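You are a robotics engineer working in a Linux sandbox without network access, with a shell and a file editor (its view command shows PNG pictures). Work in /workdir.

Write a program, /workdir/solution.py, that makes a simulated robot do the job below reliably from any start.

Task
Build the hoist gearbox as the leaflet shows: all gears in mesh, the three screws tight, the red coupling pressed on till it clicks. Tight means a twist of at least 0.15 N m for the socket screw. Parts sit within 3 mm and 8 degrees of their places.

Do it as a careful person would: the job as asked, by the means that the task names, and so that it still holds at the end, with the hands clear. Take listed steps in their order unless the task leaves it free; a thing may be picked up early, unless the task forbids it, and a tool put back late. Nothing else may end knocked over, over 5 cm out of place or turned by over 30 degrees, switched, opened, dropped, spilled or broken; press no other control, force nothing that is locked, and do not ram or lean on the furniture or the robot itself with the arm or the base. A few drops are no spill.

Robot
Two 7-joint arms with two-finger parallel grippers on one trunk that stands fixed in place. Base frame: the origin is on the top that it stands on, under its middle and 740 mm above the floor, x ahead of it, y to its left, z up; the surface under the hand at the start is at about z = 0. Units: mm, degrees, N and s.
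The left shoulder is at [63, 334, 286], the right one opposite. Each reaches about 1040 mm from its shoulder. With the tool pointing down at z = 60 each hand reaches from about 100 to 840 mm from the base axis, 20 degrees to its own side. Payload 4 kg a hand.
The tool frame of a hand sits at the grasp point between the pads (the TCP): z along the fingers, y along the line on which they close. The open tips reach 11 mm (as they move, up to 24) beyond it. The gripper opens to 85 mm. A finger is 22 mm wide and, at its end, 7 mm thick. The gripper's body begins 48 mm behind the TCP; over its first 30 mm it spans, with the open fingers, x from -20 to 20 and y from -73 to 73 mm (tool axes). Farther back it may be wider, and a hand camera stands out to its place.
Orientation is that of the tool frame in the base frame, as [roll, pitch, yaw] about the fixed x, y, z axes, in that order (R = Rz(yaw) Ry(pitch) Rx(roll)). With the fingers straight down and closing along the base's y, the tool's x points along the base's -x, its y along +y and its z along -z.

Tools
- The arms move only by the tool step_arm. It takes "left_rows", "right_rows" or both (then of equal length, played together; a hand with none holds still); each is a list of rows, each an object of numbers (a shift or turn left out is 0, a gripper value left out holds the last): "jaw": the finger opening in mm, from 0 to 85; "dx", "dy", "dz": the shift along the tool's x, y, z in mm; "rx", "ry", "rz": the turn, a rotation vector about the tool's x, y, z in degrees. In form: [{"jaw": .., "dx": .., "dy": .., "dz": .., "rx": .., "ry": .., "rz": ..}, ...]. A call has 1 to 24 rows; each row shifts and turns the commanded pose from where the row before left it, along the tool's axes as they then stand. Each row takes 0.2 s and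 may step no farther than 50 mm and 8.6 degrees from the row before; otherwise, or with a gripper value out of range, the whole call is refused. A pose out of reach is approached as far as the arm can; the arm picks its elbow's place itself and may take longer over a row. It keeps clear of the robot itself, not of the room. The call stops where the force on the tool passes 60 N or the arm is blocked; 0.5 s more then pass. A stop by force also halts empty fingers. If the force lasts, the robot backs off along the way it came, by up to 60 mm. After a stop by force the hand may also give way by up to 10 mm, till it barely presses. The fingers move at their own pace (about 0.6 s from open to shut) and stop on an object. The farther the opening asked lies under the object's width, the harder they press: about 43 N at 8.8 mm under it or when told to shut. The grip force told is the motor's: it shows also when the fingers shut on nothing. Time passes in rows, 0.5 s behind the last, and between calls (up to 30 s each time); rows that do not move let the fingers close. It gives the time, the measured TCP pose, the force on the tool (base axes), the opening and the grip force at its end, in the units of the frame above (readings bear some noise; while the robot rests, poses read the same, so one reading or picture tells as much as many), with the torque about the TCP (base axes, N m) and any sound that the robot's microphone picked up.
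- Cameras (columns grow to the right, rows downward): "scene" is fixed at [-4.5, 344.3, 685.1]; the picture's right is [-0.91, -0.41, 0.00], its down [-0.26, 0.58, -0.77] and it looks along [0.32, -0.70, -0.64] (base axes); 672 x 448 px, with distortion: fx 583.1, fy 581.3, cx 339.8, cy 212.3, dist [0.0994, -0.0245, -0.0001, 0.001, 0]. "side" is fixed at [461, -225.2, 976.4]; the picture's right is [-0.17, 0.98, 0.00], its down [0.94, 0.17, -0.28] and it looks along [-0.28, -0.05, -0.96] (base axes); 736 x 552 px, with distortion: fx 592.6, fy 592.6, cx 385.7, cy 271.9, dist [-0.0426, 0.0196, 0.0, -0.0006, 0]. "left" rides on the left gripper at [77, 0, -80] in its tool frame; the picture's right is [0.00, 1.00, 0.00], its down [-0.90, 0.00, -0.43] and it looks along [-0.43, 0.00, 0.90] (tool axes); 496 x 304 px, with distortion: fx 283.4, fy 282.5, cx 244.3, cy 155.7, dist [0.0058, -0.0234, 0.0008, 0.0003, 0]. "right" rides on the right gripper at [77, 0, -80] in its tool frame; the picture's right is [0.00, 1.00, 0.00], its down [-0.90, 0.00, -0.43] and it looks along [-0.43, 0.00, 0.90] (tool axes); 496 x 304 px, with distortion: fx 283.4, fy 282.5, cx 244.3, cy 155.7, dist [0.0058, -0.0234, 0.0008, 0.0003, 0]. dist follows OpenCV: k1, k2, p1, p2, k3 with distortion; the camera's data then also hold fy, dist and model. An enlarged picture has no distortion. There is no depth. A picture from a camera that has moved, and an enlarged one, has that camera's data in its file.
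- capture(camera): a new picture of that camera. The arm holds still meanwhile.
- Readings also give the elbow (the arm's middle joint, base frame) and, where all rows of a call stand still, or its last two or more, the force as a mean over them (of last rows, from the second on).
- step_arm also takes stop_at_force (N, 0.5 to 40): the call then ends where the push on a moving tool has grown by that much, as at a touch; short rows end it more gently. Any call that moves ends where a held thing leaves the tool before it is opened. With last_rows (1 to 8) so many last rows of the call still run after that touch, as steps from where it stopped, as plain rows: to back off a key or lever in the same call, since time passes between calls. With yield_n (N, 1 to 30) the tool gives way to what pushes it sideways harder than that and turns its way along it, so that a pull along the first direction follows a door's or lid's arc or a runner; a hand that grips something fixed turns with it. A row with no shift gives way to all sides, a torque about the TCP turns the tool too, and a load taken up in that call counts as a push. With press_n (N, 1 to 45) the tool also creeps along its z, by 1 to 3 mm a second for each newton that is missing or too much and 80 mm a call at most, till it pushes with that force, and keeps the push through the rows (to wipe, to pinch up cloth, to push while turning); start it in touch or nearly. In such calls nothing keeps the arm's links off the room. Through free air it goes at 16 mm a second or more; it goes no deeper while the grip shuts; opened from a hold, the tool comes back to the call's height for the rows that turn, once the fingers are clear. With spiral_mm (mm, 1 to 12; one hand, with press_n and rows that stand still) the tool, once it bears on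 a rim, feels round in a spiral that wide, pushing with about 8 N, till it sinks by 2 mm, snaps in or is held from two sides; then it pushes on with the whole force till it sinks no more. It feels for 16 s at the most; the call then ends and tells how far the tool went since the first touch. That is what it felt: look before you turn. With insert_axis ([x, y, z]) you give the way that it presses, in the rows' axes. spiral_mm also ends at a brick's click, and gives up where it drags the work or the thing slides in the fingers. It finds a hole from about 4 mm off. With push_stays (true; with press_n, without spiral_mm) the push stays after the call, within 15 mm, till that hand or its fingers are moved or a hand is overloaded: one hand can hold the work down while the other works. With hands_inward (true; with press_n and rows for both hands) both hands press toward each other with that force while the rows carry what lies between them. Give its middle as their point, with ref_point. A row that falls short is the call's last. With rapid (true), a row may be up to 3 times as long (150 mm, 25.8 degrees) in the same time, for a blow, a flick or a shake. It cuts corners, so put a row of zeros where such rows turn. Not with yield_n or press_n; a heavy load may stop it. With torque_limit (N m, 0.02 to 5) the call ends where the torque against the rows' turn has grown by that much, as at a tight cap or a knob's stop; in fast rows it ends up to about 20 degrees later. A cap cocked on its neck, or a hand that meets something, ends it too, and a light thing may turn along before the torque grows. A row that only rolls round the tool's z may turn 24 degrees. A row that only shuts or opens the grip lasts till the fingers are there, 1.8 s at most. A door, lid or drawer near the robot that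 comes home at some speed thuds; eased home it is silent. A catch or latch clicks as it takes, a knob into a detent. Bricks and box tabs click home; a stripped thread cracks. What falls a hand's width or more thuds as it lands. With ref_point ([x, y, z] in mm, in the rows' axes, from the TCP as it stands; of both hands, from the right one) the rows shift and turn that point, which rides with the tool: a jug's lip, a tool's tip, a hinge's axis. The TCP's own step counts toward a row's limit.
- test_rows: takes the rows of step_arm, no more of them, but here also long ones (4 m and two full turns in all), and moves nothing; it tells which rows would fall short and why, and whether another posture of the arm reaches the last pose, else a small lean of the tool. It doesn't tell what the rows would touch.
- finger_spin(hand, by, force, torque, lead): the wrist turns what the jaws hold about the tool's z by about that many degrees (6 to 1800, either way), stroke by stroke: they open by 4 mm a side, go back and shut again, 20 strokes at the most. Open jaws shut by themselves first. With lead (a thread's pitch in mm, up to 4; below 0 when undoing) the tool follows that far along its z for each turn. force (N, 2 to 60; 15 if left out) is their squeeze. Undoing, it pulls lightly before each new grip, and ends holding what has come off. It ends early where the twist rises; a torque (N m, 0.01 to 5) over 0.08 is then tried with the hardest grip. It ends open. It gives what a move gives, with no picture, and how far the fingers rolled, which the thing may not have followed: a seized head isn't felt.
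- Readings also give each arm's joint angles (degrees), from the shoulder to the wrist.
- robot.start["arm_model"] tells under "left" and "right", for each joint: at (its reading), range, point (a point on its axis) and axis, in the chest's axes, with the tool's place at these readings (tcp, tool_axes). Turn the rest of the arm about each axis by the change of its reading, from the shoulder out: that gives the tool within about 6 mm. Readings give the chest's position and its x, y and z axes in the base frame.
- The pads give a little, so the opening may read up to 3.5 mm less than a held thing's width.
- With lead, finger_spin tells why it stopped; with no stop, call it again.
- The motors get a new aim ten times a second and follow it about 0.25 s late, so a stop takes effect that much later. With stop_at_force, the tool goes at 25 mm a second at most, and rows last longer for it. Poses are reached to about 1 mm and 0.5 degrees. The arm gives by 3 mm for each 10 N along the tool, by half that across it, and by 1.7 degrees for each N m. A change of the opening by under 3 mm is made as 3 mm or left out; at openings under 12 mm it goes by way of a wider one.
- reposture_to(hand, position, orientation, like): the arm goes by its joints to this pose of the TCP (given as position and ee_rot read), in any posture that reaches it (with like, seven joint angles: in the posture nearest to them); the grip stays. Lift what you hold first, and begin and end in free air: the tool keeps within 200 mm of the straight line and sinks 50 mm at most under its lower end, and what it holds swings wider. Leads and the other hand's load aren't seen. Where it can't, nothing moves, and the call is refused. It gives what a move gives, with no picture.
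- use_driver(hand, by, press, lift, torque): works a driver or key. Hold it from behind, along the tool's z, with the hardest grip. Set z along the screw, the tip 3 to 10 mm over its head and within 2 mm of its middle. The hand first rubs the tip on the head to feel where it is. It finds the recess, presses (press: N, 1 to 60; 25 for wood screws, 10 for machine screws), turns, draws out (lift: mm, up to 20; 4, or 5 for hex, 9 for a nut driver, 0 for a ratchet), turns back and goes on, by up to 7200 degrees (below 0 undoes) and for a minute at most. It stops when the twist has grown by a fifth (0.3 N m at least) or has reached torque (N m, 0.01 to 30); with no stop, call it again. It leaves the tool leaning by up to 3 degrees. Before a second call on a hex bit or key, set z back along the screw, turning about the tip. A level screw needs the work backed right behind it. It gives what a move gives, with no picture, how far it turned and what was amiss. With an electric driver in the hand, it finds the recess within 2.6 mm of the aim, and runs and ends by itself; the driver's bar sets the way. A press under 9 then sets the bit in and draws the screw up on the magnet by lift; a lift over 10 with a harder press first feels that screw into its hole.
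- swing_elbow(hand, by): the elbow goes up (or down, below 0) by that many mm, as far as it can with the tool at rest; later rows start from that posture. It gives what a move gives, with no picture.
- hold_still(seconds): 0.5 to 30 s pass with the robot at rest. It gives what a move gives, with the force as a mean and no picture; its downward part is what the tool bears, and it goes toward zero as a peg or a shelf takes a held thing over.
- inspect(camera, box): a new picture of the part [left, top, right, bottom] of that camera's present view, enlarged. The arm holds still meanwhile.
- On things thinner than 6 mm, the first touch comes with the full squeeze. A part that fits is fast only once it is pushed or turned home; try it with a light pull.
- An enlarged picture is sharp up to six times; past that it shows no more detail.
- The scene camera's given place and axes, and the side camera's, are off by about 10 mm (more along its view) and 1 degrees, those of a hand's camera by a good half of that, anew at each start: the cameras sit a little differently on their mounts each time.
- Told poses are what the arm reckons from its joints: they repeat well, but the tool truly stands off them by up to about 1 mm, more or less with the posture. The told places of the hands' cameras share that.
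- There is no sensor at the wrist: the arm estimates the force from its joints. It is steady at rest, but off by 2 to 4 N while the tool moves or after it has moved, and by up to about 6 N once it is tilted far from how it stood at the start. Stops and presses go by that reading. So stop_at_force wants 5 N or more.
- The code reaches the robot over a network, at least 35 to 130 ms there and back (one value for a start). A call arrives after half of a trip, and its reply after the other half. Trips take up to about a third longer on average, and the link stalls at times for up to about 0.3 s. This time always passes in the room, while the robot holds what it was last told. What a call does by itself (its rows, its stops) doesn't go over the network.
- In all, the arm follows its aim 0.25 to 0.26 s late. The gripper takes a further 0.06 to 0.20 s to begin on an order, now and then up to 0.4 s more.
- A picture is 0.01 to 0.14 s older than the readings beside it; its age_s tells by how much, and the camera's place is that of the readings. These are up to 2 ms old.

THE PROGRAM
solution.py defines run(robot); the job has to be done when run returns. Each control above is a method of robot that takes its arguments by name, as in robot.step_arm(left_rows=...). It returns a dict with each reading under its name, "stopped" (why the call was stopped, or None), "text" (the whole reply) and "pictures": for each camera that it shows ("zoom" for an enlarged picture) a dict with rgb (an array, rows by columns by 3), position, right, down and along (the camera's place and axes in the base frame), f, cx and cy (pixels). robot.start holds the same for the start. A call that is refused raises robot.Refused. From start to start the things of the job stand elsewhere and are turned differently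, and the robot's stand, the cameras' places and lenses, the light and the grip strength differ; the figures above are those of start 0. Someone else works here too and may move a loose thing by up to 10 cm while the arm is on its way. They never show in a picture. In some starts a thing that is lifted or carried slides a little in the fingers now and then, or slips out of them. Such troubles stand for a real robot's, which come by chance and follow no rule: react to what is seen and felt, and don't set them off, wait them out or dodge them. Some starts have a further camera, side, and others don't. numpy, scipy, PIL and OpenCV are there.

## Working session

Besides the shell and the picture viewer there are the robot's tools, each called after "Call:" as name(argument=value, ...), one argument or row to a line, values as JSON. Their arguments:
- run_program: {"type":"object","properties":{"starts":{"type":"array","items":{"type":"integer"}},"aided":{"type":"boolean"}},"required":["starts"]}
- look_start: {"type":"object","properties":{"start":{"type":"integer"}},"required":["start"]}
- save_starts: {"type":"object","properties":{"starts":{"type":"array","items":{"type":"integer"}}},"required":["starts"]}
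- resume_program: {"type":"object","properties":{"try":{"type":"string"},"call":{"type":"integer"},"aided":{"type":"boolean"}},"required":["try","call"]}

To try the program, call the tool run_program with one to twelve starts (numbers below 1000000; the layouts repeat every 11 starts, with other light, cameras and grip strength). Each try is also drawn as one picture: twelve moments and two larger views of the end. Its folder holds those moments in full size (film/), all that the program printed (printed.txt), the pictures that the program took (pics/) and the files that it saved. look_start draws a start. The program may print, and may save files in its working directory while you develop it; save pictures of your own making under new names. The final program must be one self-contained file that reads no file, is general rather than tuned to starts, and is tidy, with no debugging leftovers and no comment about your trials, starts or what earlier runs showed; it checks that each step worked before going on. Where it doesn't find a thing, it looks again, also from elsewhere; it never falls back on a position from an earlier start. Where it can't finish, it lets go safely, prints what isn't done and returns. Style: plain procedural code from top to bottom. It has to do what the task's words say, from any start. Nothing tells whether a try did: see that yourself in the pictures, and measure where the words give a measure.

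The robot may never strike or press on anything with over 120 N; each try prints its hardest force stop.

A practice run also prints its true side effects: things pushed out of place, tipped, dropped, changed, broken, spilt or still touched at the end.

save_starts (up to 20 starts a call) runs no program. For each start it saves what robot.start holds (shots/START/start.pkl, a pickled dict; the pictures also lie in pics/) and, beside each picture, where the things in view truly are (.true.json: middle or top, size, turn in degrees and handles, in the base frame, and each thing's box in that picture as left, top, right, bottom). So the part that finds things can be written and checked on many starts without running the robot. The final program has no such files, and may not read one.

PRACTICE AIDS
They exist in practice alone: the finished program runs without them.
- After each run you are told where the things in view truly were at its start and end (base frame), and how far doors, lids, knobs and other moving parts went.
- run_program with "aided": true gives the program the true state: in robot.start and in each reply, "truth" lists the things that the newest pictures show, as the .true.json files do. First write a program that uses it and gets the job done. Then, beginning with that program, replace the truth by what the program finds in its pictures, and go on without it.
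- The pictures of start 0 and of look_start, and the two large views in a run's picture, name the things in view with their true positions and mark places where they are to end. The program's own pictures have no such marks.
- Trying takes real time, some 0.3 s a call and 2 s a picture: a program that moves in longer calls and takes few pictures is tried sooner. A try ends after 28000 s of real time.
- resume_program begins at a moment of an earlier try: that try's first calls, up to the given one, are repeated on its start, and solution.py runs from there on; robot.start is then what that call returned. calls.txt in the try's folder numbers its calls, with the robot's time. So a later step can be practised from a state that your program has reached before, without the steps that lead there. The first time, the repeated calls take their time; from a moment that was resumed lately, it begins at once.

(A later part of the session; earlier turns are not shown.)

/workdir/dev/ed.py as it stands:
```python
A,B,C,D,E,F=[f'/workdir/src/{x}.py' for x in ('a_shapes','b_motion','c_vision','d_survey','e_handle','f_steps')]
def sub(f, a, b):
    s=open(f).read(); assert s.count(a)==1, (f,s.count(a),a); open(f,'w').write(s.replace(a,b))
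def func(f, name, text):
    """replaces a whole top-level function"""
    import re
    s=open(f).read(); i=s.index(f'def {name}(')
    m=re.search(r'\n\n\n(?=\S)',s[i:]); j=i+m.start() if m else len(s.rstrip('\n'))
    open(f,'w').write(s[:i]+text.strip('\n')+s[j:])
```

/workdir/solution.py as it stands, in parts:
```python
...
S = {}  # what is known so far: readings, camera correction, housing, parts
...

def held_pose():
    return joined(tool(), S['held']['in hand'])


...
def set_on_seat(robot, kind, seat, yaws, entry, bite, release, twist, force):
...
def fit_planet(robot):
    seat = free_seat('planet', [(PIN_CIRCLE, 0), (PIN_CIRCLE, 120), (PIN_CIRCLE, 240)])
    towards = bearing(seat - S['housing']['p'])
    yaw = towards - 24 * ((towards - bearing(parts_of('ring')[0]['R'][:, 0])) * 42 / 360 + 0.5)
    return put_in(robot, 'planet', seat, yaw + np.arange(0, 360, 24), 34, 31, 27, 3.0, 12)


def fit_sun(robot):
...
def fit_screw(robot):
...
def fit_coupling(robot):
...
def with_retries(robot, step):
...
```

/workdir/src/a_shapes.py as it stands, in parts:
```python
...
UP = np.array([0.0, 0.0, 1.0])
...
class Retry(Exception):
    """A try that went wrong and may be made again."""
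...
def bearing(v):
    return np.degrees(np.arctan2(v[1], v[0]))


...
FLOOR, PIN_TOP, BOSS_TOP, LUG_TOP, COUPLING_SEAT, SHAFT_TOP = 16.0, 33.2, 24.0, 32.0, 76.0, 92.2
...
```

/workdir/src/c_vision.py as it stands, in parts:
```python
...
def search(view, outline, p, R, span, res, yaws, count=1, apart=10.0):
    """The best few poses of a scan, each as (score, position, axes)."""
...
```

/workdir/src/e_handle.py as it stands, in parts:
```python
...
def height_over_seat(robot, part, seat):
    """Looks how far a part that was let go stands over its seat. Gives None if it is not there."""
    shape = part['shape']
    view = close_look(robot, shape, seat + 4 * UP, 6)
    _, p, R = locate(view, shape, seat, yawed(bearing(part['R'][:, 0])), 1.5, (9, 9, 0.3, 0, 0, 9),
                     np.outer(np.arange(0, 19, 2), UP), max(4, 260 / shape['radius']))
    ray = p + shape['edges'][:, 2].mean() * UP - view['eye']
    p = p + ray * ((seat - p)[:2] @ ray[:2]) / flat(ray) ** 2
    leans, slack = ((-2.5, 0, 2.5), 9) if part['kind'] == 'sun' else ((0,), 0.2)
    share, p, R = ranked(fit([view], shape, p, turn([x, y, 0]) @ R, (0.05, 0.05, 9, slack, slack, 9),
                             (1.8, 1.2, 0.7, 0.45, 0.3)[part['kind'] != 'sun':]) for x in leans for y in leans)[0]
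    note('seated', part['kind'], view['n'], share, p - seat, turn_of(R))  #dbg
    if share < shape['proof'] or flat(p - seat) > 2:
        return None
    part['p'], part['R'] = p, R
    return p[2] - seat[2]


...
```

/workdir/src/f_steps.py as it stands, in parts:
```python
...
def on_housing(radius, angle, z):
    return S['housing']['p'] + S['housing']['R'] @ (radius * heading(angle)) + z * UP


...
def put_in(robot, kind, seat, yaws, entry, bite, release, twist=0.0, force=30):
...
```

```bash
cd /workdir && cat src/f_steps.py; cat dev/build.py; cat dev/t_all.py
```

```text
# ---------------------------------------------------------------- the leaflet's steps

STROKE, THREAD_PITCH, SCREW_OPENING = 24.0, 1.25, 17.0
TIGHT = 0.22  # N m; the 0.15 asked for and a margin for the reading's noise


def on_housing(radius, angle, z):
    return S['housing']['p'] + S['housing']['R'] @ (radius * heading(angle)) + z * UP


def free_seat(kind, places):
    """The first of these places (radius, angle) on the housing that has no part of this kind yet."""
    return on_housing(*places[len(parts_of(kind, True))], FLOOR)


def left_on_seat(robot, kind, seat):
    """The part that a try which went wrong has left on this seat all the same, or None."""
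    for part in parts_of(kind, False):
        if flat(part['p'] - seat) < 25 and part['shape'] is KINDS[kind]:
            side = bearing(seat - S['housing']['p']) if kind == 'screw' else azimuth(seat)
            travel(robot, seat + (part['shape']['height'] + 65) * UP, hand_axes(side), 60)
            if height_over_seat(robot, part, seat) is not None:
                S['stale'] = False
                return None if part.pop('stuck', False) else part
    return None


def set_on_seat(robot, kind, seat, yaws, entry, bite, release, twist, force):
    part = left_on_seat(robot, kind, seat)
    if not part:
        part = take(robot, kind)
        if not work_in(robot, bring_over(robot, seat, yaws, entry, release), bite, release, twist, force):
            raise Retry('it does not go in')
        let_go(robot, 5)
    return part


def put_in(robot, kind, seat, yaws, entry, bite, release, twist=0.0, force=30):
    part, felt = set_on_seat(robot, kind, seat, yaws, entry, bite, release, twist, force), None
    for force in (30, 40, 50, 50, None):
        height = height_over_seat(robot, part, seat)
        if height is None and (force != 30 or 'press' not in KINDS[kind]):
            raise Retry('it is not at its place')
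        slant = 0.7 * KINDS[kind]['height'] * flat(part['R'][:, 2])
        off = np.inf if height is None else max(height if felt is None else felt - 0.5, slant)
        last = force is None or 'press' not in KINDS[kind]
        if off < (1.8 if last else 1.0) and (release == FLOOR or felt is not None):
            return part
        if last:
            part['stuck'] = True
            raise Retry('it does not go home')
        felt = abs(press_down(robot, part, seat, force))


def fit_bush(robot):
    seat = free_seat('bush', [(0, 0), (PIN_CIRCLE, 0), (PIN_CIRCLE, 120), (PIN_CIRCLE, 240)])
    return put_in(robot, 'bush', seat, range(0, 360, 10), PIN_TOP, 30, FLOOR)


def fit_ring(robot):
    return put_in(robot, 'ring', on_housing(0, 0, FLOOR), range(0, 360, 4), 22, 19, FLOOR, 1.0)


def fit_planet(robot):
    seat = free_seat('planet', [(PIN_CIRCLE, 0), (PIN_CIRCLE, 120), (PIN_CIRCLE, 240)])
    towards = bearing(seat - S['housing']['p'])
    yaw = towards - 24 * ((towards - bearing(parts_of('ring')[0]['R'][:, 0])) * 42 / 360 + 0.5)
    return put_in(robot, 'planet', seat, yaw + np.arange(0, 360, 24), 34, 31, 27, 3.0, 12)


def fit_sun(robot):
    phases = []
    for planet in parts_of('planet'):
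        towards = bearing(planet['p'] - S['housing']['p'])
        phases.append(towards - 30 * (0.5 - (towards + 180 - bearing(planet['R'][:, 0])) / 24))
    yaw = bearing(sum(heading(12 * phase) for phase in phases)) / 12
    note('sun phases', wrap(np.array(phases) - yaw, 30))  #dbg
    return put_in(robot, 'sun', on_housing(0, 0, FLOOR), yaw + np.arange(0, 360, 30), PIN_TOP, 31, FLOOR, 4.0, 38)


def fit_cover(robot):
    yaws = bearing(S['housing']['R'][:, 0]) + np.array([60, 180, 300])
    return put_in(robot, 'cover', on_housing(0, 0, FLOOR), yaws, SHAFT_TOP, 19, FLOOR, 0.5)


def screw_grip(seat, height, angle):
    """The tool's pose on a screw that stands so high over its seat; at angle 0 the fingers face away from the cover."""
    side = bearing(seat - S['housing']['p']) + angle
    lift = max(height, 0.3) + KINDS['screw']['grip'] + finger_tip(KINDS['screw']['width'])
    return seat + lift * UP + SCREW_ASIDE * heading(side), hand_axes(side)


def drive_screw(robot, seat, height):
    """Turns the screw in by short strokes, since the cover leaves the fingers little room, and follows it down."""
    poses, jaws, sink = [], [], THREAD_PITCH * STROKE / 180
    for _ in range(int(np.clip(height / sink + 6, 6, 24))):
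        poses += [screw_grip(seat, height, STROKE * end) for end in (-1, 0, 1, 1, 1, 0)]
        height -= sink
        poses += [screw_grip(seat, height, -STROKE)] * 2
        jaws += [SCREW_OPENING, None, None, None, 0, None, None, None]
    move(robot, *poses[0])
    play(robot, poses, jaws, rapid=True)
    set_jaws(robot, SCREW_OPENING)


def screw_twist(robot, seat):
    """One slow stroke. Gives the greatest twist in N m, from the torque reading and from how far the wrist gives."""
    move(robot, *screw_grip(seat, 0, STROKE))
    slack, twists = turn_of(tool()[1] @ S['aim'][1].T)[2], []
    set_jaws(robot, 0)
    for angle in np.linspace(STROKE, -STROKE, 11)[1:]:
        move(robot, *screw_grip(seat, 0, angle))
        give = turn_of(tool()[1] @ S['aim'][1].T)[2] - slack
        twists.append((S['reading']['right_torque'][2] + give / 1.7) / 2)
    set_jaws(robot, SCREW_OPENING)
    note('twists', slack, np.array(twists))  #dbg
    return np.convolve(twists, [0.5, 0.5]).max()


def fit_screw(robot):
    seat = free_seat('screw', [(SCREW_CIRCLE, 60), (SCREW_CIRCLE, 180), (SCREW_CIRCLE, 300)])
    part = left_on_seat(robot, 'screw', seat)
    if part:
        travel(robot, *screw_grip(part['p'] * [1, 1, 0] + FLOOR * UP, part['p'][2] - FLOOR, 0), SCREW_OPENING)
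    else:
        part = take(robot, 'screw')
        yaw = bearing(seat - S['housing']['p']) + bearing(held_pose()[1][:, 0]) - side_of(tool()[1])
        goal = bring_over(robot, seat, [yaw], LUG_TOP, BOSS_TOP)
        if not work_in(robot, goal, LUG_TOP - 4, BOSS_TOP - 0.5, 0, 8):
            raise Retry('it does not go in')
        move(robot, *screw_grip(seat, foot_height() - FLOOR - 0.8, -STROKE))
        part['p'], part['R'] = held_pose()
        S['held'] = None
        set_jaws(robot, SCREW_OPENING)
    for _ in range(12):
        height = height_over_seat(robot, part, seat)
        if height is None:
            rise(robot, 20)
            height = height_over_seat(robot, part, seat)
        if height is None:
            raise Retry('it is not in its hole')
        seat = np.r_[part['p'][:2], FLOOR]
        if height < 2.8 and screw_twist(robot, seat) > TIGHT:
            rise(robot, 35)
            return part
        drive_screw(robot, seat, height)
    raise Failed('it does not get tight')


def fit_coupling(robot):
    seat, yaws = on_housing(0, 0, COUPLING_SEAT), bearing(S['housing']['R'][:, 0]) + np.array([0, 120, 240])
    S['clicked'] &= S['tries'] > 0
    part = set_on_seat(robot, 'coupling', seat, yaws, SHAFT_TOP, SHAFT_TOP - 4, COUPLING_SEAT + 4, 0, 12)
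    if height_over_seat(robot, part, seat) is None:
        raise Retry('it is not at its place')
    for _ in range(3):
        if press_down(robot, part, seat, 40) < 1.5 and S['clicked']:
            return part
    raise Failed('it did not click')


STEPS = dict(bush=fit_bush, ring=fit_ring, planet=fit_planet, sun=fit_sun, cover=fit_cover, screw=fit_screw,
             coupling=fit_coupling)


def recover(robot):
    """Gets clear of the work after a try that went wrong, and empties the hand."""
    S['aim'], S['stale'] = tool(), True
    if has_slipped():
        note('DROPPED', S['held']['kind'], tool()[0])  #dbg
        S['held']['p'], S['held']['R'] = held_pose()
        S['held'] = None
        checkpoint('drop' + str(S['reading']['time_s']))  #dbg
    rise(robot, 30, 6)
    if S['held']:
        put_back(robot)


def with_retries(robot, step):
    why = None
    for S['tries'] in range(9):
        try:
            if why:
                recover(robot)
            return step(robot)
        except Retry as trouble:
            why = trouble
            note('RETRY', why)  #dbg
    raise Failed(why)


def stand_back(robot):
    """Puts down what is still held and takes the hand away from the work."""
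    if S['held']:
        recover(robot)
    travel(robot, *lookouts()[1], 85)


def build(robot):
    with_retries(robot, find_housing)
    with_retries(robot, calibrate)
    with_retries(robot, survey)
    checkpoint('survey')  #dbg
    assemble(robot)


def assemble(robot):
    for kind, step in STEPS.items():
        while len(parts_of(kind, True)) < KINDS[kind]['count']:
            with_retries(robot, step)['home'] = True
            checkpoint(kind + str(len(parts_of(kind, True))))  #dbg


def run(robot):
    get_ready(robot)
    try:
        build(robot)
        print('The gearbox is built.')
    except (Failed, robot.Refused) as why:
        print(f'Stopped: {why}. Not fitted:',
              ', '.join(kind for kind in STEPS if len(parts_of(kind, True)) < KINDS[kind]['count']))
    try:
        with_retries(robot, stand_back)
    except (Failed, robot.Refused) as why:
        print(f'The hand could not be taken clear: {why}.')
"""build.py final | dev MAIN [STATE.pkl]"""
import sys, glob, base64, zlib, re
src=''.join(open(f).read() for f in sorted(glob.glob('/workdir/src/*.py')))
if sys.argv[1]=='final':
    src=''.join(l for l in src.splitlines(True) if not l.rstrip().endswith('#dbg')).rstrip()+'\n'
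else:
    hooks=open('/workdir/dev/hooks.py').read()
    if len(sys.argv)>3:
        hooks=hooks.replace('_STATE = None','_STATE = %r'%base64.b64encode(zlib.compress(open(sys.argv[3],'rb').read())).decode())
        import pickle; print('resume at call',pickle.load(open(sys.argv[3],'rb'))[1])
    src+='\n'+hooks+'\n'+open('/workdir/dev/'+sys.argv[2]+'.py').read()
compile(src,'solution.py','exec')
open('/workdir/solution.py','w').write(src)
_run = run
def run(robot):
    global get_ready, build
    robot = _Proxy(robot); t = _time.time()
    try:
        if _resume():
            S.setdefault('clicked', False)
            get_ready = lambda robot: None
            build = assemble
        _run(robot)
    except Exception:
        print(_tb.format_exc()[-400:])
    print(round(_time.time() - t), round(_time.process_time()))
```

```bash
cd /workdir && cat > dev/z1.py <<'EOF'
import glob,re,numpy as np
def wrap(a,p): return (a+p/2)%p-p/2
for f in sorted(glob.glob('runs/0[234]*/log.txt')):
    t=open(f).read()
    m=re.search(r'calibrated \d+ \[.*?\] \[.*?\] (\S+)',t)
    if not m: continue
    h=float(m.group(1))
    out=[]
    for k,o in (('cover',60),('coupling',0)):
        for m in re.finditer(r'seated %s \d+ (\S+) \[(.*?)\] \[(.*?)\]'%k,t):
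            out.append('%s %s %.2f'%(k,m.group(1),wrap(float(m.group(3).split()[2])-h-o,120)))
    if out: print(f[5:-8],out,'wiggles after cover',t.split('CHECKPOINT cover1')[-1].count('wiggle'))
EOF
python3 dev/z1.py
```

```text
022_start2 ['cover 0.78 -0.11', 'coupling 0.76 -0.87'] wiggles after cover 4
022_start3 ['cover 0.66 0.00', 'coupling 0.72 1.45'] wiggles after cover 2
022_start4 ['cover 0.76 -0.39', 'coupling 0.84 0.39'] wiggles after cover 1
022_start8 ['cover 0.74 -0.47', 'coupling 0.73 0.06'] wiggles after cover 1
024_start1 ['cover 0.67 0.16'] wiggles after cover 0
024_start10 ['cover 0.72 -0.29', 'coupling 0.76 0.27'] wiggles after cover 0
024_start20 ['cover 0.77 -0.40', 'coupling 0.71 0.13'] wiggles after cover 0
024_start21 ['cover 0.73 0.28', 'coupling 0.73 2.60'] wiggles after cover 0
024_start22 ['cover 0.75 -0.12', 'coupling 0.82 0.03'] wiggles after cover 0
024_start23 ['cover 0.73 -0.04'] wiggles after cover 0
024_start24 ['cover 0.76 0.02', 'coupling 0.73 0.26'] wiggles after cover 0
024_start5 ['cover 0.74 -0.18', 'coupling 0.72 2.80'] wiggles after cover 0
024_start7 ['cover 0.72 -0.15', 'coupling 0.74 0.85'] wiggles after cover 0
025_start1 ['cover 0.72 -0.33'] wiggles after cover 0
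025_start26 ['cover 0.77 -0.21', 'coupling 0.83 0.24'] wiggles after cover 0
025_start28 ['cover 0.63 -0.57', 'coupling 0.75 -2.03'] wiggles after cover 0
025_start29 ['cover 0.66 -0.64', 'coupling 0.80 -2.56'] wiggles after cover 0
025_start30 ['cover 0.72 -0.15', 'coupling 0.77 1.46'] wiggles after cover 0
025_start31 ['cover 0.72 -0.33', 'coupling 0.63 1.88'] wiggles after cover 0
025_start32 ['cover 0.74 -0.11', 'coupling 0.74 0.14'] wiggles after cover 1
025_start33 ['cover 0.76 0.34', 'coupling 0.80 0.82'] wiggles after cover 0
025_start6 ['cover 0.70 0.09', 'coupling 0.66 0.30'] wiggles after cover 0
034_start23 ['cover 0.63 -0.45'] wiggles after cover 0
034_start3 ['cover 0.72 -0.24', 'coupling 0.79 0.06'] wiggles after cover 0
034_start41 ['cover 0.69 -0.35', 'coupling 0.70 0.88'] wiggles after cover 0
034_start42 ['cover 0.66 -0.06', 'coupling 0.46 2.17'] wiggles after cover 0
034_start44 ['cover 0.74 -0.07', 'coupling 0.75 0.83'] wiggles after cover 0
034_start45 ['cover 0.76 0.21', 'coupling 0.75 0.47'] wiggles after cover 0
034_start46 ['cover 0.74 -0.25', 'coupling 0.75 0.72'] wiggles after cover 0
034_start47 ['cover 0.75 -0.09', 'coupling 0.80 -0.78'] wiggles after cover 0
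034_start48 ['cover 0.59 -0.12', 'coupling 0.77 1.20'] wiggles after cover 0
034_start9 ['cover 0.77 -0.56', 'coupling 0.73 0.50'] wiggles after cover 0
037_start0 ['cover 0.70 -0.11', 'coupling 0.80 -0.09'] wiggles after cover 0
037_start2 ['cover 0.71 -0.52', 'coupling 0.73 2.13'] wiggles after cover 0
037_start5 ['cover 0.74 -0.23', 'coupling 0.75 0.49'] wiggles after cover 0
037_start6 ['cover 0.17 -1.54', 'cover 0.65 0.01', 'coupling 0.77 0.16'] wiggles after cover 0
037_start7 ['cover 0.68 -0.41', 'coupling 0.81 -0.16'] wiggles after cover 0
039_start20 ['cover 0.77 -0.53', 'coupling 0.83 0.25'] wiggles after cover 0
039_start22 ['cover 0.23 -0.81', 'cover 0.75 -0.11', 'coupling 0.80 0.65'] wiggles after cover 0
039_start24 ['cover 0.61 -0.46', 'coupling 0.72 3.51'] wiggles after cover 0
039_start26 ['cover 0.75 -0.05', 'coupling 0.84 0.38'] wiggles after cover 0
039_start8 ['cover 0.72 -0.53', 'coupling 0.77 0.23'] wiggles after cover 0
039_start9 ['cover 0.70 -0.23', 'coupling 0.72 -0.22'] wiggles after cover 0
040_start23 ['cover 0.75 -0.34', 'coupling 0.73 1.29'] wiggles after cover 0
040_start49 ['cover 0.71 -0.39', 'coupling 0.72 -0.16'] wiggles after cover 0
040_start50 ['cover 0.71 -0.28', 'coupling 0.81 0.86'] wiggles after cover 0
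040_start51 ['cover 0.74 -0.18', 'coupling 0.79 -0.08'] wiggles after cover 0
040_start52 ['cover 0.68 -0.28', 'coupling 0.80 0.67'] wiggles after cover 0
040_start53 ['cover 0.78 -0.38', 'coupling 0.79 0.14'] wiggles after cover 0
040_start54 ['cover 0.73 -0.28', 'coupling 0.75 -0.56'] wiggles after cover 0
040_start55 ['cover 0.64 -0.31', 'coupling 0.77 1.03'] wiggles after cover 0
040_start56 ['cover 0.66 -0.48', 'coupling 0.78 1.35'] wiggles after cover 1
040_start57 ['cover 0.67 -0.38', 'coupling 0.77 0.13'] wiggles after cover 0
040_start58 ['cover 0.65 5.20'] wiggles after cover 45
040_start59 ['cover 0.64 -0.29', 'coupling 0.78 0.23'] wiggles after cover 0
```

```bash
cd /workdir && grep -n "" runs/040_start58/calls.txt | sed -n 392,406p | cut -c1-260; ls runs/040_start58 | grep state; cat dev/hooks.py
```

```text
392:392 641.9 s step_arm
393:393 643.5 s step_arm
394:394 645.2 s step_arm
395:395 646.4 s step_arm
396:396 650.5 s step_arm
397:397 650.5 s inspect
398:398 652.2 s step_arm
399:399 653.6 s step_arm
400:400 659.0 s step_arm
401:401 661.2 s step_arm
402:402 662.2 s step_arm
403:403 663.8 s step_arm
404:404 663.9 s inspect
405:405 666.5 s step_arm
406:406 668.9 s step_arm
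state_bush1.pkl
state_bush2.pkl
state_bush3.pkl
state_bush4.pkl
state_cover1.pkl
state_planet1.pkl
state_planet2.pkl
state_planet3.pkl
state_ring1.pkl
state_sun1.pkl
state_survey.pkl
# ---- development hooks
import pickle as _pk, time as _time, base64 as _b64, zlib as _zl, traceback as _tb
np.set_printoptions(precision=2, suppress=True, linewidth=200)
_look = look
_N = [0]; _TRUTH = [None]
_CALLS = [0]
_LOG = open('log.txt', 'w')
_FULL = open('full.txt', 'w')
def _fmt(a):
    return f'{a:.2f}' if isinstance(a, (float, np.floating)) else str(a)
def note(*a):
    line = f"[{_CALLS[0]} t{S['reading']['time_s']:.0f}] " + ' '.join(map(_fmt, a))
    print(line, file=_LOG, flush=True); print(line, file=_FULL, flush=True)
_SKIP = ('time_s', 'left_', 'right_', 'right joints', 'chest ')
def note_reply(r, options):
    extra = ' | '.join(l for l in r['text'].splitlines() if not l.startswith(_SKIP))
    print(f"   #{_CALLS[0]} {r['right_position']} {r['right_ee_rot']} F{r['right_wrist_force']} T{r['right_torque']} o{r['right_opening']} g{r['right_gripper_force']} j{np.round(r['right_joint angles']).astype(int).tolist()} {options or ''} {extra}", file=_FULL, flush=True)
    if extra and 'changed by as much' not in extra: print(f'   #{_CALLS[0]} {extra}', file=_LOG, flush=True)
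def _bare(q): return q and {k: name(v) if k == 'shape' else v for k, v in q.items() if k != 'view'}
def look(robot, point=None, radius=None):
    v = _look(robot, point, radius)
    _pk.dump({k: v[k] for k in ('rgb', 'f', 'centre', 'told_eye', 'told_axes', 'tool', 'opening')} | dict(truth=_TRUTH[0], mount=S['mount'].copy(), point=point, parts=[_bare(q) for q in S['parts']], held=_bare(S['held'])), open(f'v{_N[0]:03d}.pkl', 'wb'))
    v['n'] = _N[0]; _N[0] += 1
    return v
class _Proxy:
    def __init__(self, robot): self._r = robot; self.start = robot.start; self.Refused = robot.Refused
    def __getattr__(self, name):
        f = getattr(self._r, name)
        def call(**k):
            _CALLS[0] += 1
            r = f(**k)
            _TRUTH[0] = r.get('truth')
            return r
        return call
def name(shape):
    for k, v in KINDS.items():
        if v is shape: return k
    for k, vs in TOPPLED.items():
        for i, v in enumerate(vs):
            if v is shape: return k + '~' + str(i)
def _shape(n): return TOPPLED[n.split('~')[0]][int(n[-1])] if '~' in n else KINDS[n]
def checkpoint(name):
    note('CHECKPOINT', name, 'call', _CALLS[0])
    st = dict(S); st['reading'] = {k: v for k, v in S['reading'].items() if k != 'pictures'}
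    st['parts'] = [_bare(q) for q in S['parts']]; st['housing'] = st['parts'][0]
    st['held'] = next((b for b, q in zip(st['parts'], S['parts']) if q is S['held']), None)
    _pk.dump((st, _CALLS[0]), open(f'state_{name}.pkl', 'wb'))
_STATE = None
def _resume():
    if _STATE is None: return False
    st, _CALLS[0] = _pk.loads(_zl.decompress(_b64.b64decode(_STATE)))
    S.clear(); S.update(st)
    for q in S['parts']: q['shape'] = _shape(q.get('shape', q['kind']))
    S['table'] = cv2.convexHull(S['table'].points.astype(np.float32))[:, 0] if hasattr(S['table'], 'points') else S['table']
    S.setdefault('lost', S['aim'][0]); S.setdefault('tries', 0); S.setdefault('dice', np.random.default_rng(0))
    return True
```

```bash
cd /workdir && ls runs/039_start24 | grep -v '^v[0-9]' ; ls runs | tail -30; grep -rl "turned" runs/039_start24 --include=*.txt --include=*.json | head
```

```text
calls.txt
film
film.png
full.txt
log.txt
pics
printed.txt
solution.py
state_bush1.pkl
state_bush2.pkl
state_bush3.pkl
state_bush4.pkl
state_coupling1.pkl
state_cover1.pkl
state_drop1170.2.pkl
state_drop295.5.pkl
state_drop944.3.pkl
state_planet1.pkl
state_planet2.pkl
state_planet3.pkl
state_ring1.pkl
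state_screw1.pkl
state_screw2.pkl
state_screw3.pkl
state_sun1.pkl
state_survey.pkl
036_start43
037_start0
037_start10
037_start2
037_start4
037_start5
037_start6
037_start7
037_start8
038_start4
039_start10
039_start20
039_start21
039_start22
039_start24
039_start26
039_start8
039_start9
040_start23
040_start49
040_start50
040_start51
040_start52
040_start53
040_start54
040_start55
040_start56
040_start57
040_start58
040_start59
```

```bash
cd /workdir && cp -r src v/src_040 && cat > dev/e41.py <<'EOF'
import sys; sys.path.insert(0,'/workdir/dev')
from ed import *
sub(E,"np.outer(np.arange(0, 19, 2), UP), max(4, 260 / shape['radius']))","np.outer(np.arange(0, 19, 2), UP), 18)")
sub(F,"part.pop('stuck', False)","part.pop('amiss', False)")
sub(F,"part['stuck'] = True","part['amiss'] = True")
sub(F,'''def fit_bush(robot):''','''def check_turn(part, yaws, limit):
    """Has a seated part put on anew if it is turned from its place, as after a slide in the fingers."""
    if np.abs(wrap(bearing(part['R'][:, 0]) - yaws)).min() > limit:
        part['amiss'] = True
        raise Retry('it is turned from its place')


def fit_bush(robot):''')
sub(F,"""    return put_in(robot, 'cover', on_housing(0, 0, FLOOR), yaws, SHAFT_TOP, 19, FLOOR, 0.5)
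""","""    part = put_in(robot, 'cover', on_housing(0, 0, FLOOR), yaws, SHAFT_TOP, 19, FLOOR, 0.5)
    check_turn(part, yaws, 1)
    return part
""")
sub(F,"""        raise Retry('it is not at its place')
    for _ in range(3):""","""        raise Retry('it is not at its place')
    check_turn(part, yaws, 6)
    for _ in range(3):""")
EOF
python3 dev/e41.py && python3 dev/build.py dev t_all runs/040_start58/state_sun1.pkl; grep -h "seated coupling\|pressed coupling" runs/040_start5*/log.txt
```

```text
resume at call 344
[578 t1134] seated coupling 97 0.81 [ 0.24 -0.14  8.81] [ -0.05   0.04 120.6 ]
[582 t1142] pressed coupling 0.07
[730 t1465] seated coupling 160 0.79 [ 0.48 -0.07  5.11] [  0.1    0.17 120.1 ]
[733 t1473] pressed coupling 0.17
[554 t1119] seated coupling 101 0.80 [ 0.18 -0.1   8.37] [  0.04   0.21 120.32]
[557 t1126] pressed coupling 0.97
[694 t1378] seated coupling 147 0.79 [-0.25  0.75  4.62] [0.01 0.02 0.23]
[697 t1385] pressed coupling 0.17
[691 t1396] seated coupling 158 0.75 [ 0.13 -0.52  7.53] [ 0.08 -0.26 -0.26]
[694 t1404] pressed coupling 0.27
[632 t1332] seated coupling 110 0.77 [ 0.19 -0.21  5.  ] [ -0.05  -0.33 121.18]
[635 t1339] pressed coupling 0.17
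[551 t1099] seated coupling 96 0.78 [ 0.02 -0.    8.12] [  0.08   0.19 121.13]
[554 t1106] pressed coupling 0.47
[563 t1120] seated coupling 100 0.77 [ 0.13 -0.09  4.17] [ -0.14   0.02 119.84]
[567 t1128] pressed coupling 0.27
[591 t1150] seated coupling 101 0.78 [ 0.01 -0.07  5.56] [ -0.11  -0.33 120.19]
[595 t1157] pressed coupling 0.07
```

Call:
resume_program(
  try="040_start58",
  call=344,
)

```text
start 58: the program ran to its end; ended at 1490 s after 355 calls; force stops 0; side effects: none; picture: runs/041_start58/film.png
truly, at the start (base frame, mm): bronze bush middle [174.0, -243.0, 8.0], turned -89.0 degrees; bronze bush middle [212.0, -237.0, 8.0], turned -118.0 degrees; bronze bush middle [209.0, -318.0, 8.0], turned -92.0 degrees; bronze bush middle [258.0, -355.0, 8.0], turned -75.0 degrees; planet gear middle [106.0, -130.0, 8.0], turned -117.0 degrees; planet gear middle [125.0, -206.0, 8.0], turned -84.0 degrees; planet gear middle [144.0, -302.0, 8.0], turned -91.0 degrees; sun gear shaft middle [69.0, -458.0, 38.0], turned -94.0 degrees; ring gear middle [401.0, -485.0, 9.0], turned -94.0 degrees; gearbox cover middle [384.0, -280.0, 27.0], turned -30.0 degrees; socket screw middle [395.0, -35.0, 22.0], turned -90.0 degrees; socket screw middle [395.0, -75.0, 22.0], turned -90.0 degrees; socket screw middle [395.0, -115.0, 22.0], turned -90.0 degrees; drive coupling middle [275.0, -441.0, 15.0], turned -73.0 degrees; hex key middle [455.0, -75.0, 13.0], turned -90.0 degrees; leaflet middle [584.0, -215.0, 133.0], turned -90.0 degrees
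truly, at the end (base frame, mm): bronze bush middle [238.0, -119.0, 24.0], turned -79.0 degrees; bronze bush middle [289.0, -90.0, 24.0], turned -107.0 degrees; bronze bush middle [238.0, -61.0, 24.0], turned -14.0 degrees; bronze bush middle [255.0, -90.0, 24.0], turned -28.0 degrees; planet gear middle [289.0, -91.0, 24.0], turned -160.0 degrees; planet gear middle [238.0, -60.0, 24.0], turned -88.0 degrees; planet gear middle [238.0, -119.0, 24.0], turned -64.0 degrees; sun gear shaft middle [255.0, -90.0, 54.0], turned 47.0 degrees; ring gear middle [256.0, -90.0, 25.0], turned -14.0 degrees; gearbox cover middle [261.0, -80.0, 43.0], turned 150.0 degrees; socket screw middle [296.0, -18.0, 28.0], turned -115.0 degrees; socket screw middle [172.0, -90.0, 28.0], turned 7.0 degrees; socket screw middle [297.0, -162.0, 28.0], turned 161.0 degrees; drive coupling middle [255.0, -90.0, 91.0], turned -119.0 degrees; leaflet middle [584.0, -215.0, 133.0], turned -90.0 degrees; hex key middle [455.0, -75.0, 13.0], turned -90.0 degrees
The gearbox is built.
1363 203
```

```bash
cd /workdir && grep -n "cover\|RETRY\|DROP" runs/041_start58/log.txt | cut -c1-200
```

```text
1:[346 t538] examine cover 0 0.72 [ 389.34 -270.11   -0.14] 0.08 True
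2:[349 t543] grip cover lean 0.00 twist 49.79 off [ 0.69 -0.22  0.51] [ 0.73 -0.35  0.51] 38.00
3:[352 t548] in hand cover 1 0.32 [ 1.87 -2.14  0.04] [ 0.14 -0.22 -6.13]
4:[352 t548] RETRY it has slid in the fingers
6:[364 t569] examine cover 3 0.81 [ 389.12 -270.24    0.1 ] 18.01 True
12:[386 t591] identify cover 15 [ 389.12 -270.24   27.2 ] [('cover', 0.81, 1), ('cover', 0.42, 15), ('cover', 0.41, 13), ('cover', 0.41, 14)]
13:[388 t626] measured cover 16 0.86 [ 389.23 -270.33   -0.14] 18.00 0.00
14:[390 t637] examine cover 17 0.78 [ 389.19 -270.03    0.05] 18.01 True
15:[393 t642] grip cover lean 0.00 twist -52.30 off [ 0.57  0.93 -0.09] [ 0.02  0.61 -0.29] 37.30
16:[396 t647] in hand cover 18 0.74 [-0.45 -0.65 -0.54] [ 0.07  0.22 -0.72]
19:[408 t667] seated cover 19 0.65 [-0.01 -0.7  -0.64] [-0.02 -0.02 65.65]
20:[408 t667] RETRY it is turned from its place
21:[411 t673] seated cover 20 0.75 [ 0.49 -0.48 -0.15] [-0.09 -0.19 65.63]
22:[413 t678] examine cover 21 0.75 [255.08 -90.86  16.32] 65.60 True
23:[416 t683] grip cover lean 0.20 twist -45.20 off [-0.12  0.31 -0.02] [-0.19 -0.    0.08] 36.80
24:[419 t689] in hand cover 22 0.70 [0.51 0.45 0.36] [ 0.    0.1  -6.15]
27:[426 t703] seated cover 23 0.61 [-0.02 -0.06  0.93] [  0.19  -0.39 179.71]
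28:[426 t703] CHECKPOINT cover1 call 426
68:[619 t1273] RETRY it slipped out of the fingers
69:[619 t1273] DROPPED coupling [ 328.2 -307.9   91.7]
```

View /workdir/runs/041_start58/film.png

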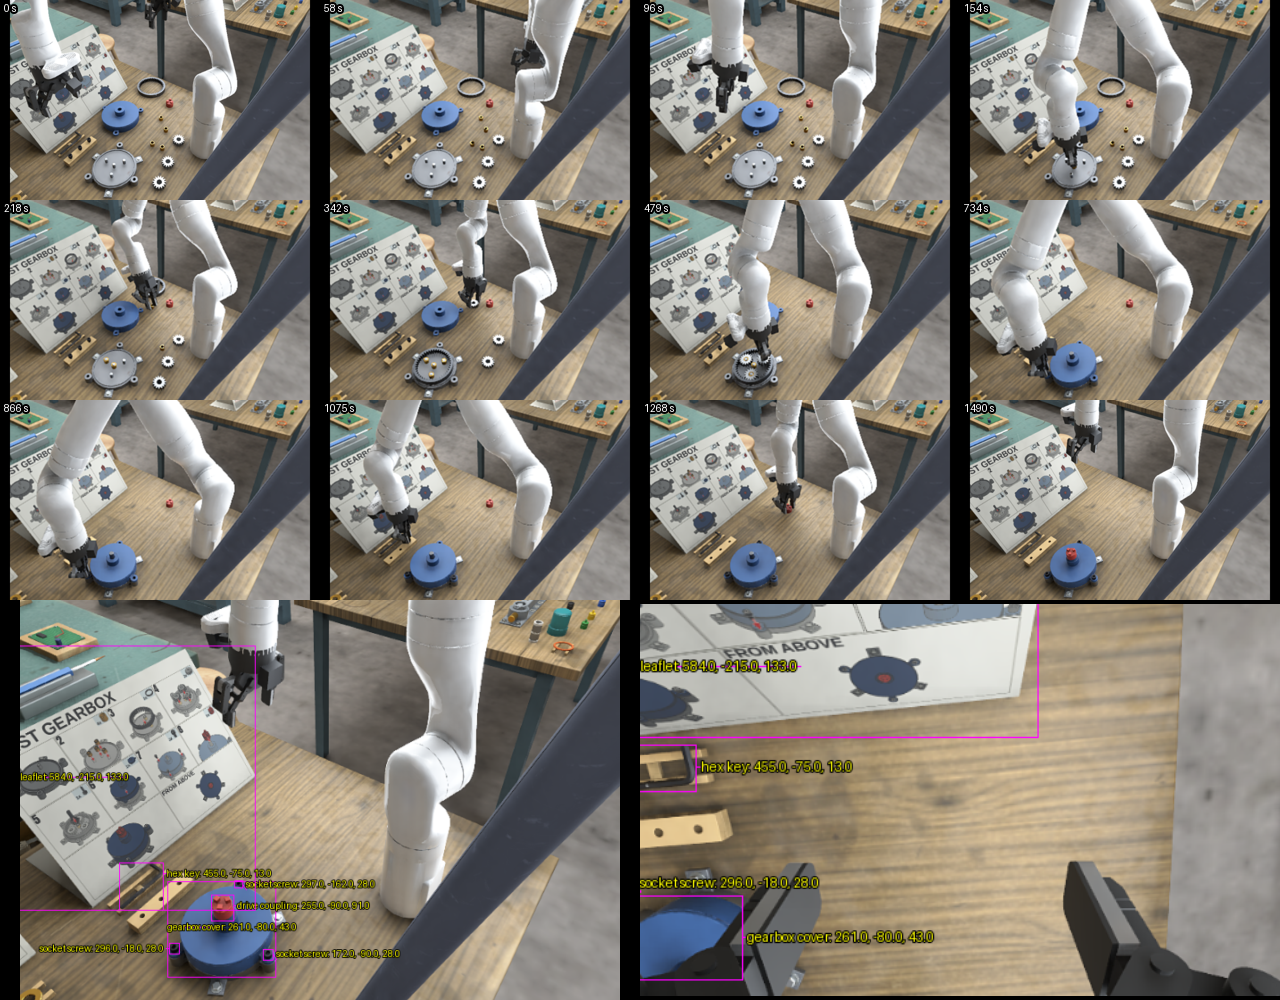

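```bash
cd /workdir && cat > dev/e42.py <<'EOF'
import sys; sys.path.insert(0,'/workdir/dev')
from ed import *
sub(F,'''def set_on_seat(robot, kind, seat, yaws, entry, bite, release, twist, force):
''','''def set_on_seat(robot, kind, seat, yaws, entry, bite, release, twist, force):
    """Fetches a part and lets it go on its seat, turned to one of the yaws. entry, bite and release are the heights of
    its foot where it first meets the work, where it is surely on its way in, and where it is let go."""
''')
sub(F,'''def put_in(robot, kind, seat, yaws, entry, bite, release, twist=0.0, force=30):
''','''def put_in(robot, kind, seat, yaws, entry, bite, release, twist=0.0, force=30):
    """Sets a part on its seat, and presses on it until it is seen or felt to be home."""
''')
sub(F,'''def fit_planet(robot):
''','''def fit_planet(robot):
    """Puts a planet on its bush, turned so that it meshes with the ring."""
''')
sub(F,'''def fit_sun(robot):
''','''def fit_sun(robot):
    """Puts the sun gear shaft in the middle, turned so that it meshes with the three planets."""
''')
sub(F,'''def fit_screw(robot):
''','''def fit_screw(robot):
    """Sets a screw in its hole and turns it with the fingers until its head is down and the twist shows it tight."""
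''')
sub(F,'''def fit_coupling(robot):
''','''def fit_coupling(robot):
    """Sets the coupling on the shaft and presses it until it is down and has clicked."""
''')
sub(F,'''def with_retries(robot, step):
    why = None
    for S['tries'] in range(9):
        try:''','''def with_retries(robot, step):
    why = None
    for tries in range(9):
        S['tries'] = tries
        try:''')
sub(F,'''    except (Failed, robot.Refused) as why:
        print(f'Stopped''','''    except Exception as why:  # whatever stops the work, the hand is emptied and taken clear below
        print(f'Stopped''')
sub(E,'''def held_pose():
''','''def held_pose():
''')
EOF
python3 dev/e42.py && python3 dev/build.py final && awk 'length>122{print FILENAME": "FNR": "length}' solution.py; wc solution.py; python3 - <<'EOF'
import ast,re
src=open('/workdir/solution.py').read()
t=ast.parse(src)
names=[n.name for n in t.body if isinstance(n,(ast.FunctionDef,ast.ClassDef))]
for n in t.body:
    if isinstance(n,ast.Assign):
        for x in ast.walk(n.targets[0]):
            if isinstance(x,ast.Name): names.append(x.id)
used=[x.id for x in ast.walk(t) if isinstance(x,ast.Name) and isinstance(x.ctx,ast.Load)]
print('unused',[n for n in names if n not in used])
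for f in ast.walk(t):
    if isinstance(f,ast.FunctionDef):
        st={x.id for x in ast.walk(f) if isinstance(x,ast.Name) and isinstance(x.ctx,ast.Store)}|{a.arg for a in f.args.args}
        ld={x.id for x in ast.walk(f) if isinstance(x,ast.Name) and isinstance(x.ctx,ast.Load)}
        u=[s for s in st-ld if s!='_']
        if u: print(f.name,u)
import builtins
allst={x.id for x in ast.walk(t) if isinstance(x,ast.Name) and isinstance(x.ctx,ast.Store)}|{x.arg for x in ast.walk(t) if isinstance(x,ast.arg)}|{x.name for x in ast.walk(t) if isinstance(x,(ast.FunctionDef,ast.ClassDef,ast.ExceptHandler))}
print('undefined',set(used)-allst-set(dir(builtins)))
EOF
```

```text
solution.py: 194: 127
solution.py: 375: 123
solution.py: 726: 123
solution.py: 841: 123
solution.py: 905: 126
solution.py: 988: 125
solution.py: 989: 124
solution.py: 1279: 123
 1614 10485 78802 solution.py
unused ['run']
scan ['score']
undefined {'least_squares', 'np', 'Rotation', 'contextlib', 'itertools', 'cv2'}
```

```bash
cd /workdir && grep -n "check_turn\|amiss\|except Exception\|S\['tries'\] = " src/f_steps.py && awk 'length>120{print FILENAME": "FNR": "length}' src/*.py | grep -v XXX | wc -l; python3 dev/build.py final; awk 'length>120{print FNR": "$0}' solution.py
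```

```text
24:                return None if part.pop('amiss', False) else part
53:            part['amiss'] = True
58:def check_turn(part, yaws, limit):
61:        part['amiss'] = True
96:    check_turn(part, yaws, 1)
172:    check_turn(part, yaws, 6)
199:        S['tries'] = tries
237:    except Exception as why:  # whatever stops the work, the hand is emptied and taken clear below
25
139:         edges=np.vstack([circles([(7.5, 53.3), (8.4, 54.2), (18.2, 54.2), (19.1, 53.3), (70.3, 32)]), repeated(LUG, 3)]),
142:         pitch=120, radius=71, height=54.2, skin=[(45, 32)], tone=((-2, -2, -9), (0.05, -0.05, 9)), hint=0.42, proof=0.45,
192: # body: the pose in the frame of the part that edges, rounds and skin belong to. becomes: its shape after a quarter turn.
194: LYING_COUPLING = toppled(KINDS['coupling'], 90, 15, 11, [(15, 0.5, 21), (12, 21, 28.6)], [(15, 16.3), (7.3, 0)], pinch=(0, 11))
203:     coupling=[LYING_COUPLING, toppled(KINDS['coupling'], 180, 29, 0, [(15, 0.3, 21)], [(7.3, 0)], pitch=0, pinch=(-4, 14),
269:     grid = np.stack(np.meshgrid(*(np.linspace(a, b, int(abs(b - a) / spacing) + 2) for a, b in spans)), -1).reshape(-1, 3)
373:     """Poses that lead straight across, but round the arm's base, so that neither elbow nor last joint meets its limit."""
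375:     ends = np.array([np.r_[azimuth(p), p[2], twist_of(p, R), turn_of(yawed(-azimuth(p)) @ R @ hand_axes(twist_of(p, R)).T)]
691:     _, p, R = ranked(search(view, outline, p + shift, R, span, res, yaws_of(shape, res, sway))[0] for shift in shifts)[0]
726:     found = search(view, outline, middle, R, span, res, yaws_of(shape, 1.5 * res), 2 + int(span / 12), shape['radius'] / 2)
841:     apart = [np.linalg.norm(np.cross(middle_of(part['shape'], *pose_of(part)) - middle, sight)) for part in parts_of(kind)]
905:         across = ((p + aside * axes[:, 1], yawed(yaw) @ axes) for aside in range(-12, 13, 2) for yaw in np.linspace(-9, 9, 5))
935:     """Goes over the middle and looks for a part that may lie anyhow within span. Gives the view and the best guesses."""
988:             seen = [locate(view, shape, np.r_[p[:2], level], yawed(bearing(R[:, 0])), 3, sway=6) for view in (first, second)]
989:             found.append((min(seen[0][0], seen[1][0]) + 0.06 - (flat(seen[0][1] - seen[1][1]) > 2.5), *ranked(seen)[0][1:]))
1002:     for middle, span in places + sorted(patches, key=lambda item: flat(item[0] - centre) + 5 * max(0, off_table(item[0]))
1171:     _, p_seen, R_seen = locate(view, shape, p, R, 3, (9, 9, 0.02 if shape['radius'] < 10 else 0.2, 0.2, 0.2, 9), sway=12)
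1220:     roomy = (pose_of(place) for place in places if 'pinch' in part['shape'] and best_pose(pinches(place), part, least=3))
1228:     choices += [[(spot, yawed(yaw)) for yaw in range(0, 360, 10)] for spot in [*free_spots(part), *free_spots(part, 180)]]
1262:             handy = [pose for pose in poses if sum(in_reach(*joined(shift, pose)) for shift in shifts) > len(shifts) / 4]
1279:         pose = best_pose([(tips + (4 + tilt(-R) / 5) * UP - finger_tip(0) * R[:, 2], R) for R in axes], None, 0, opening=0)
```

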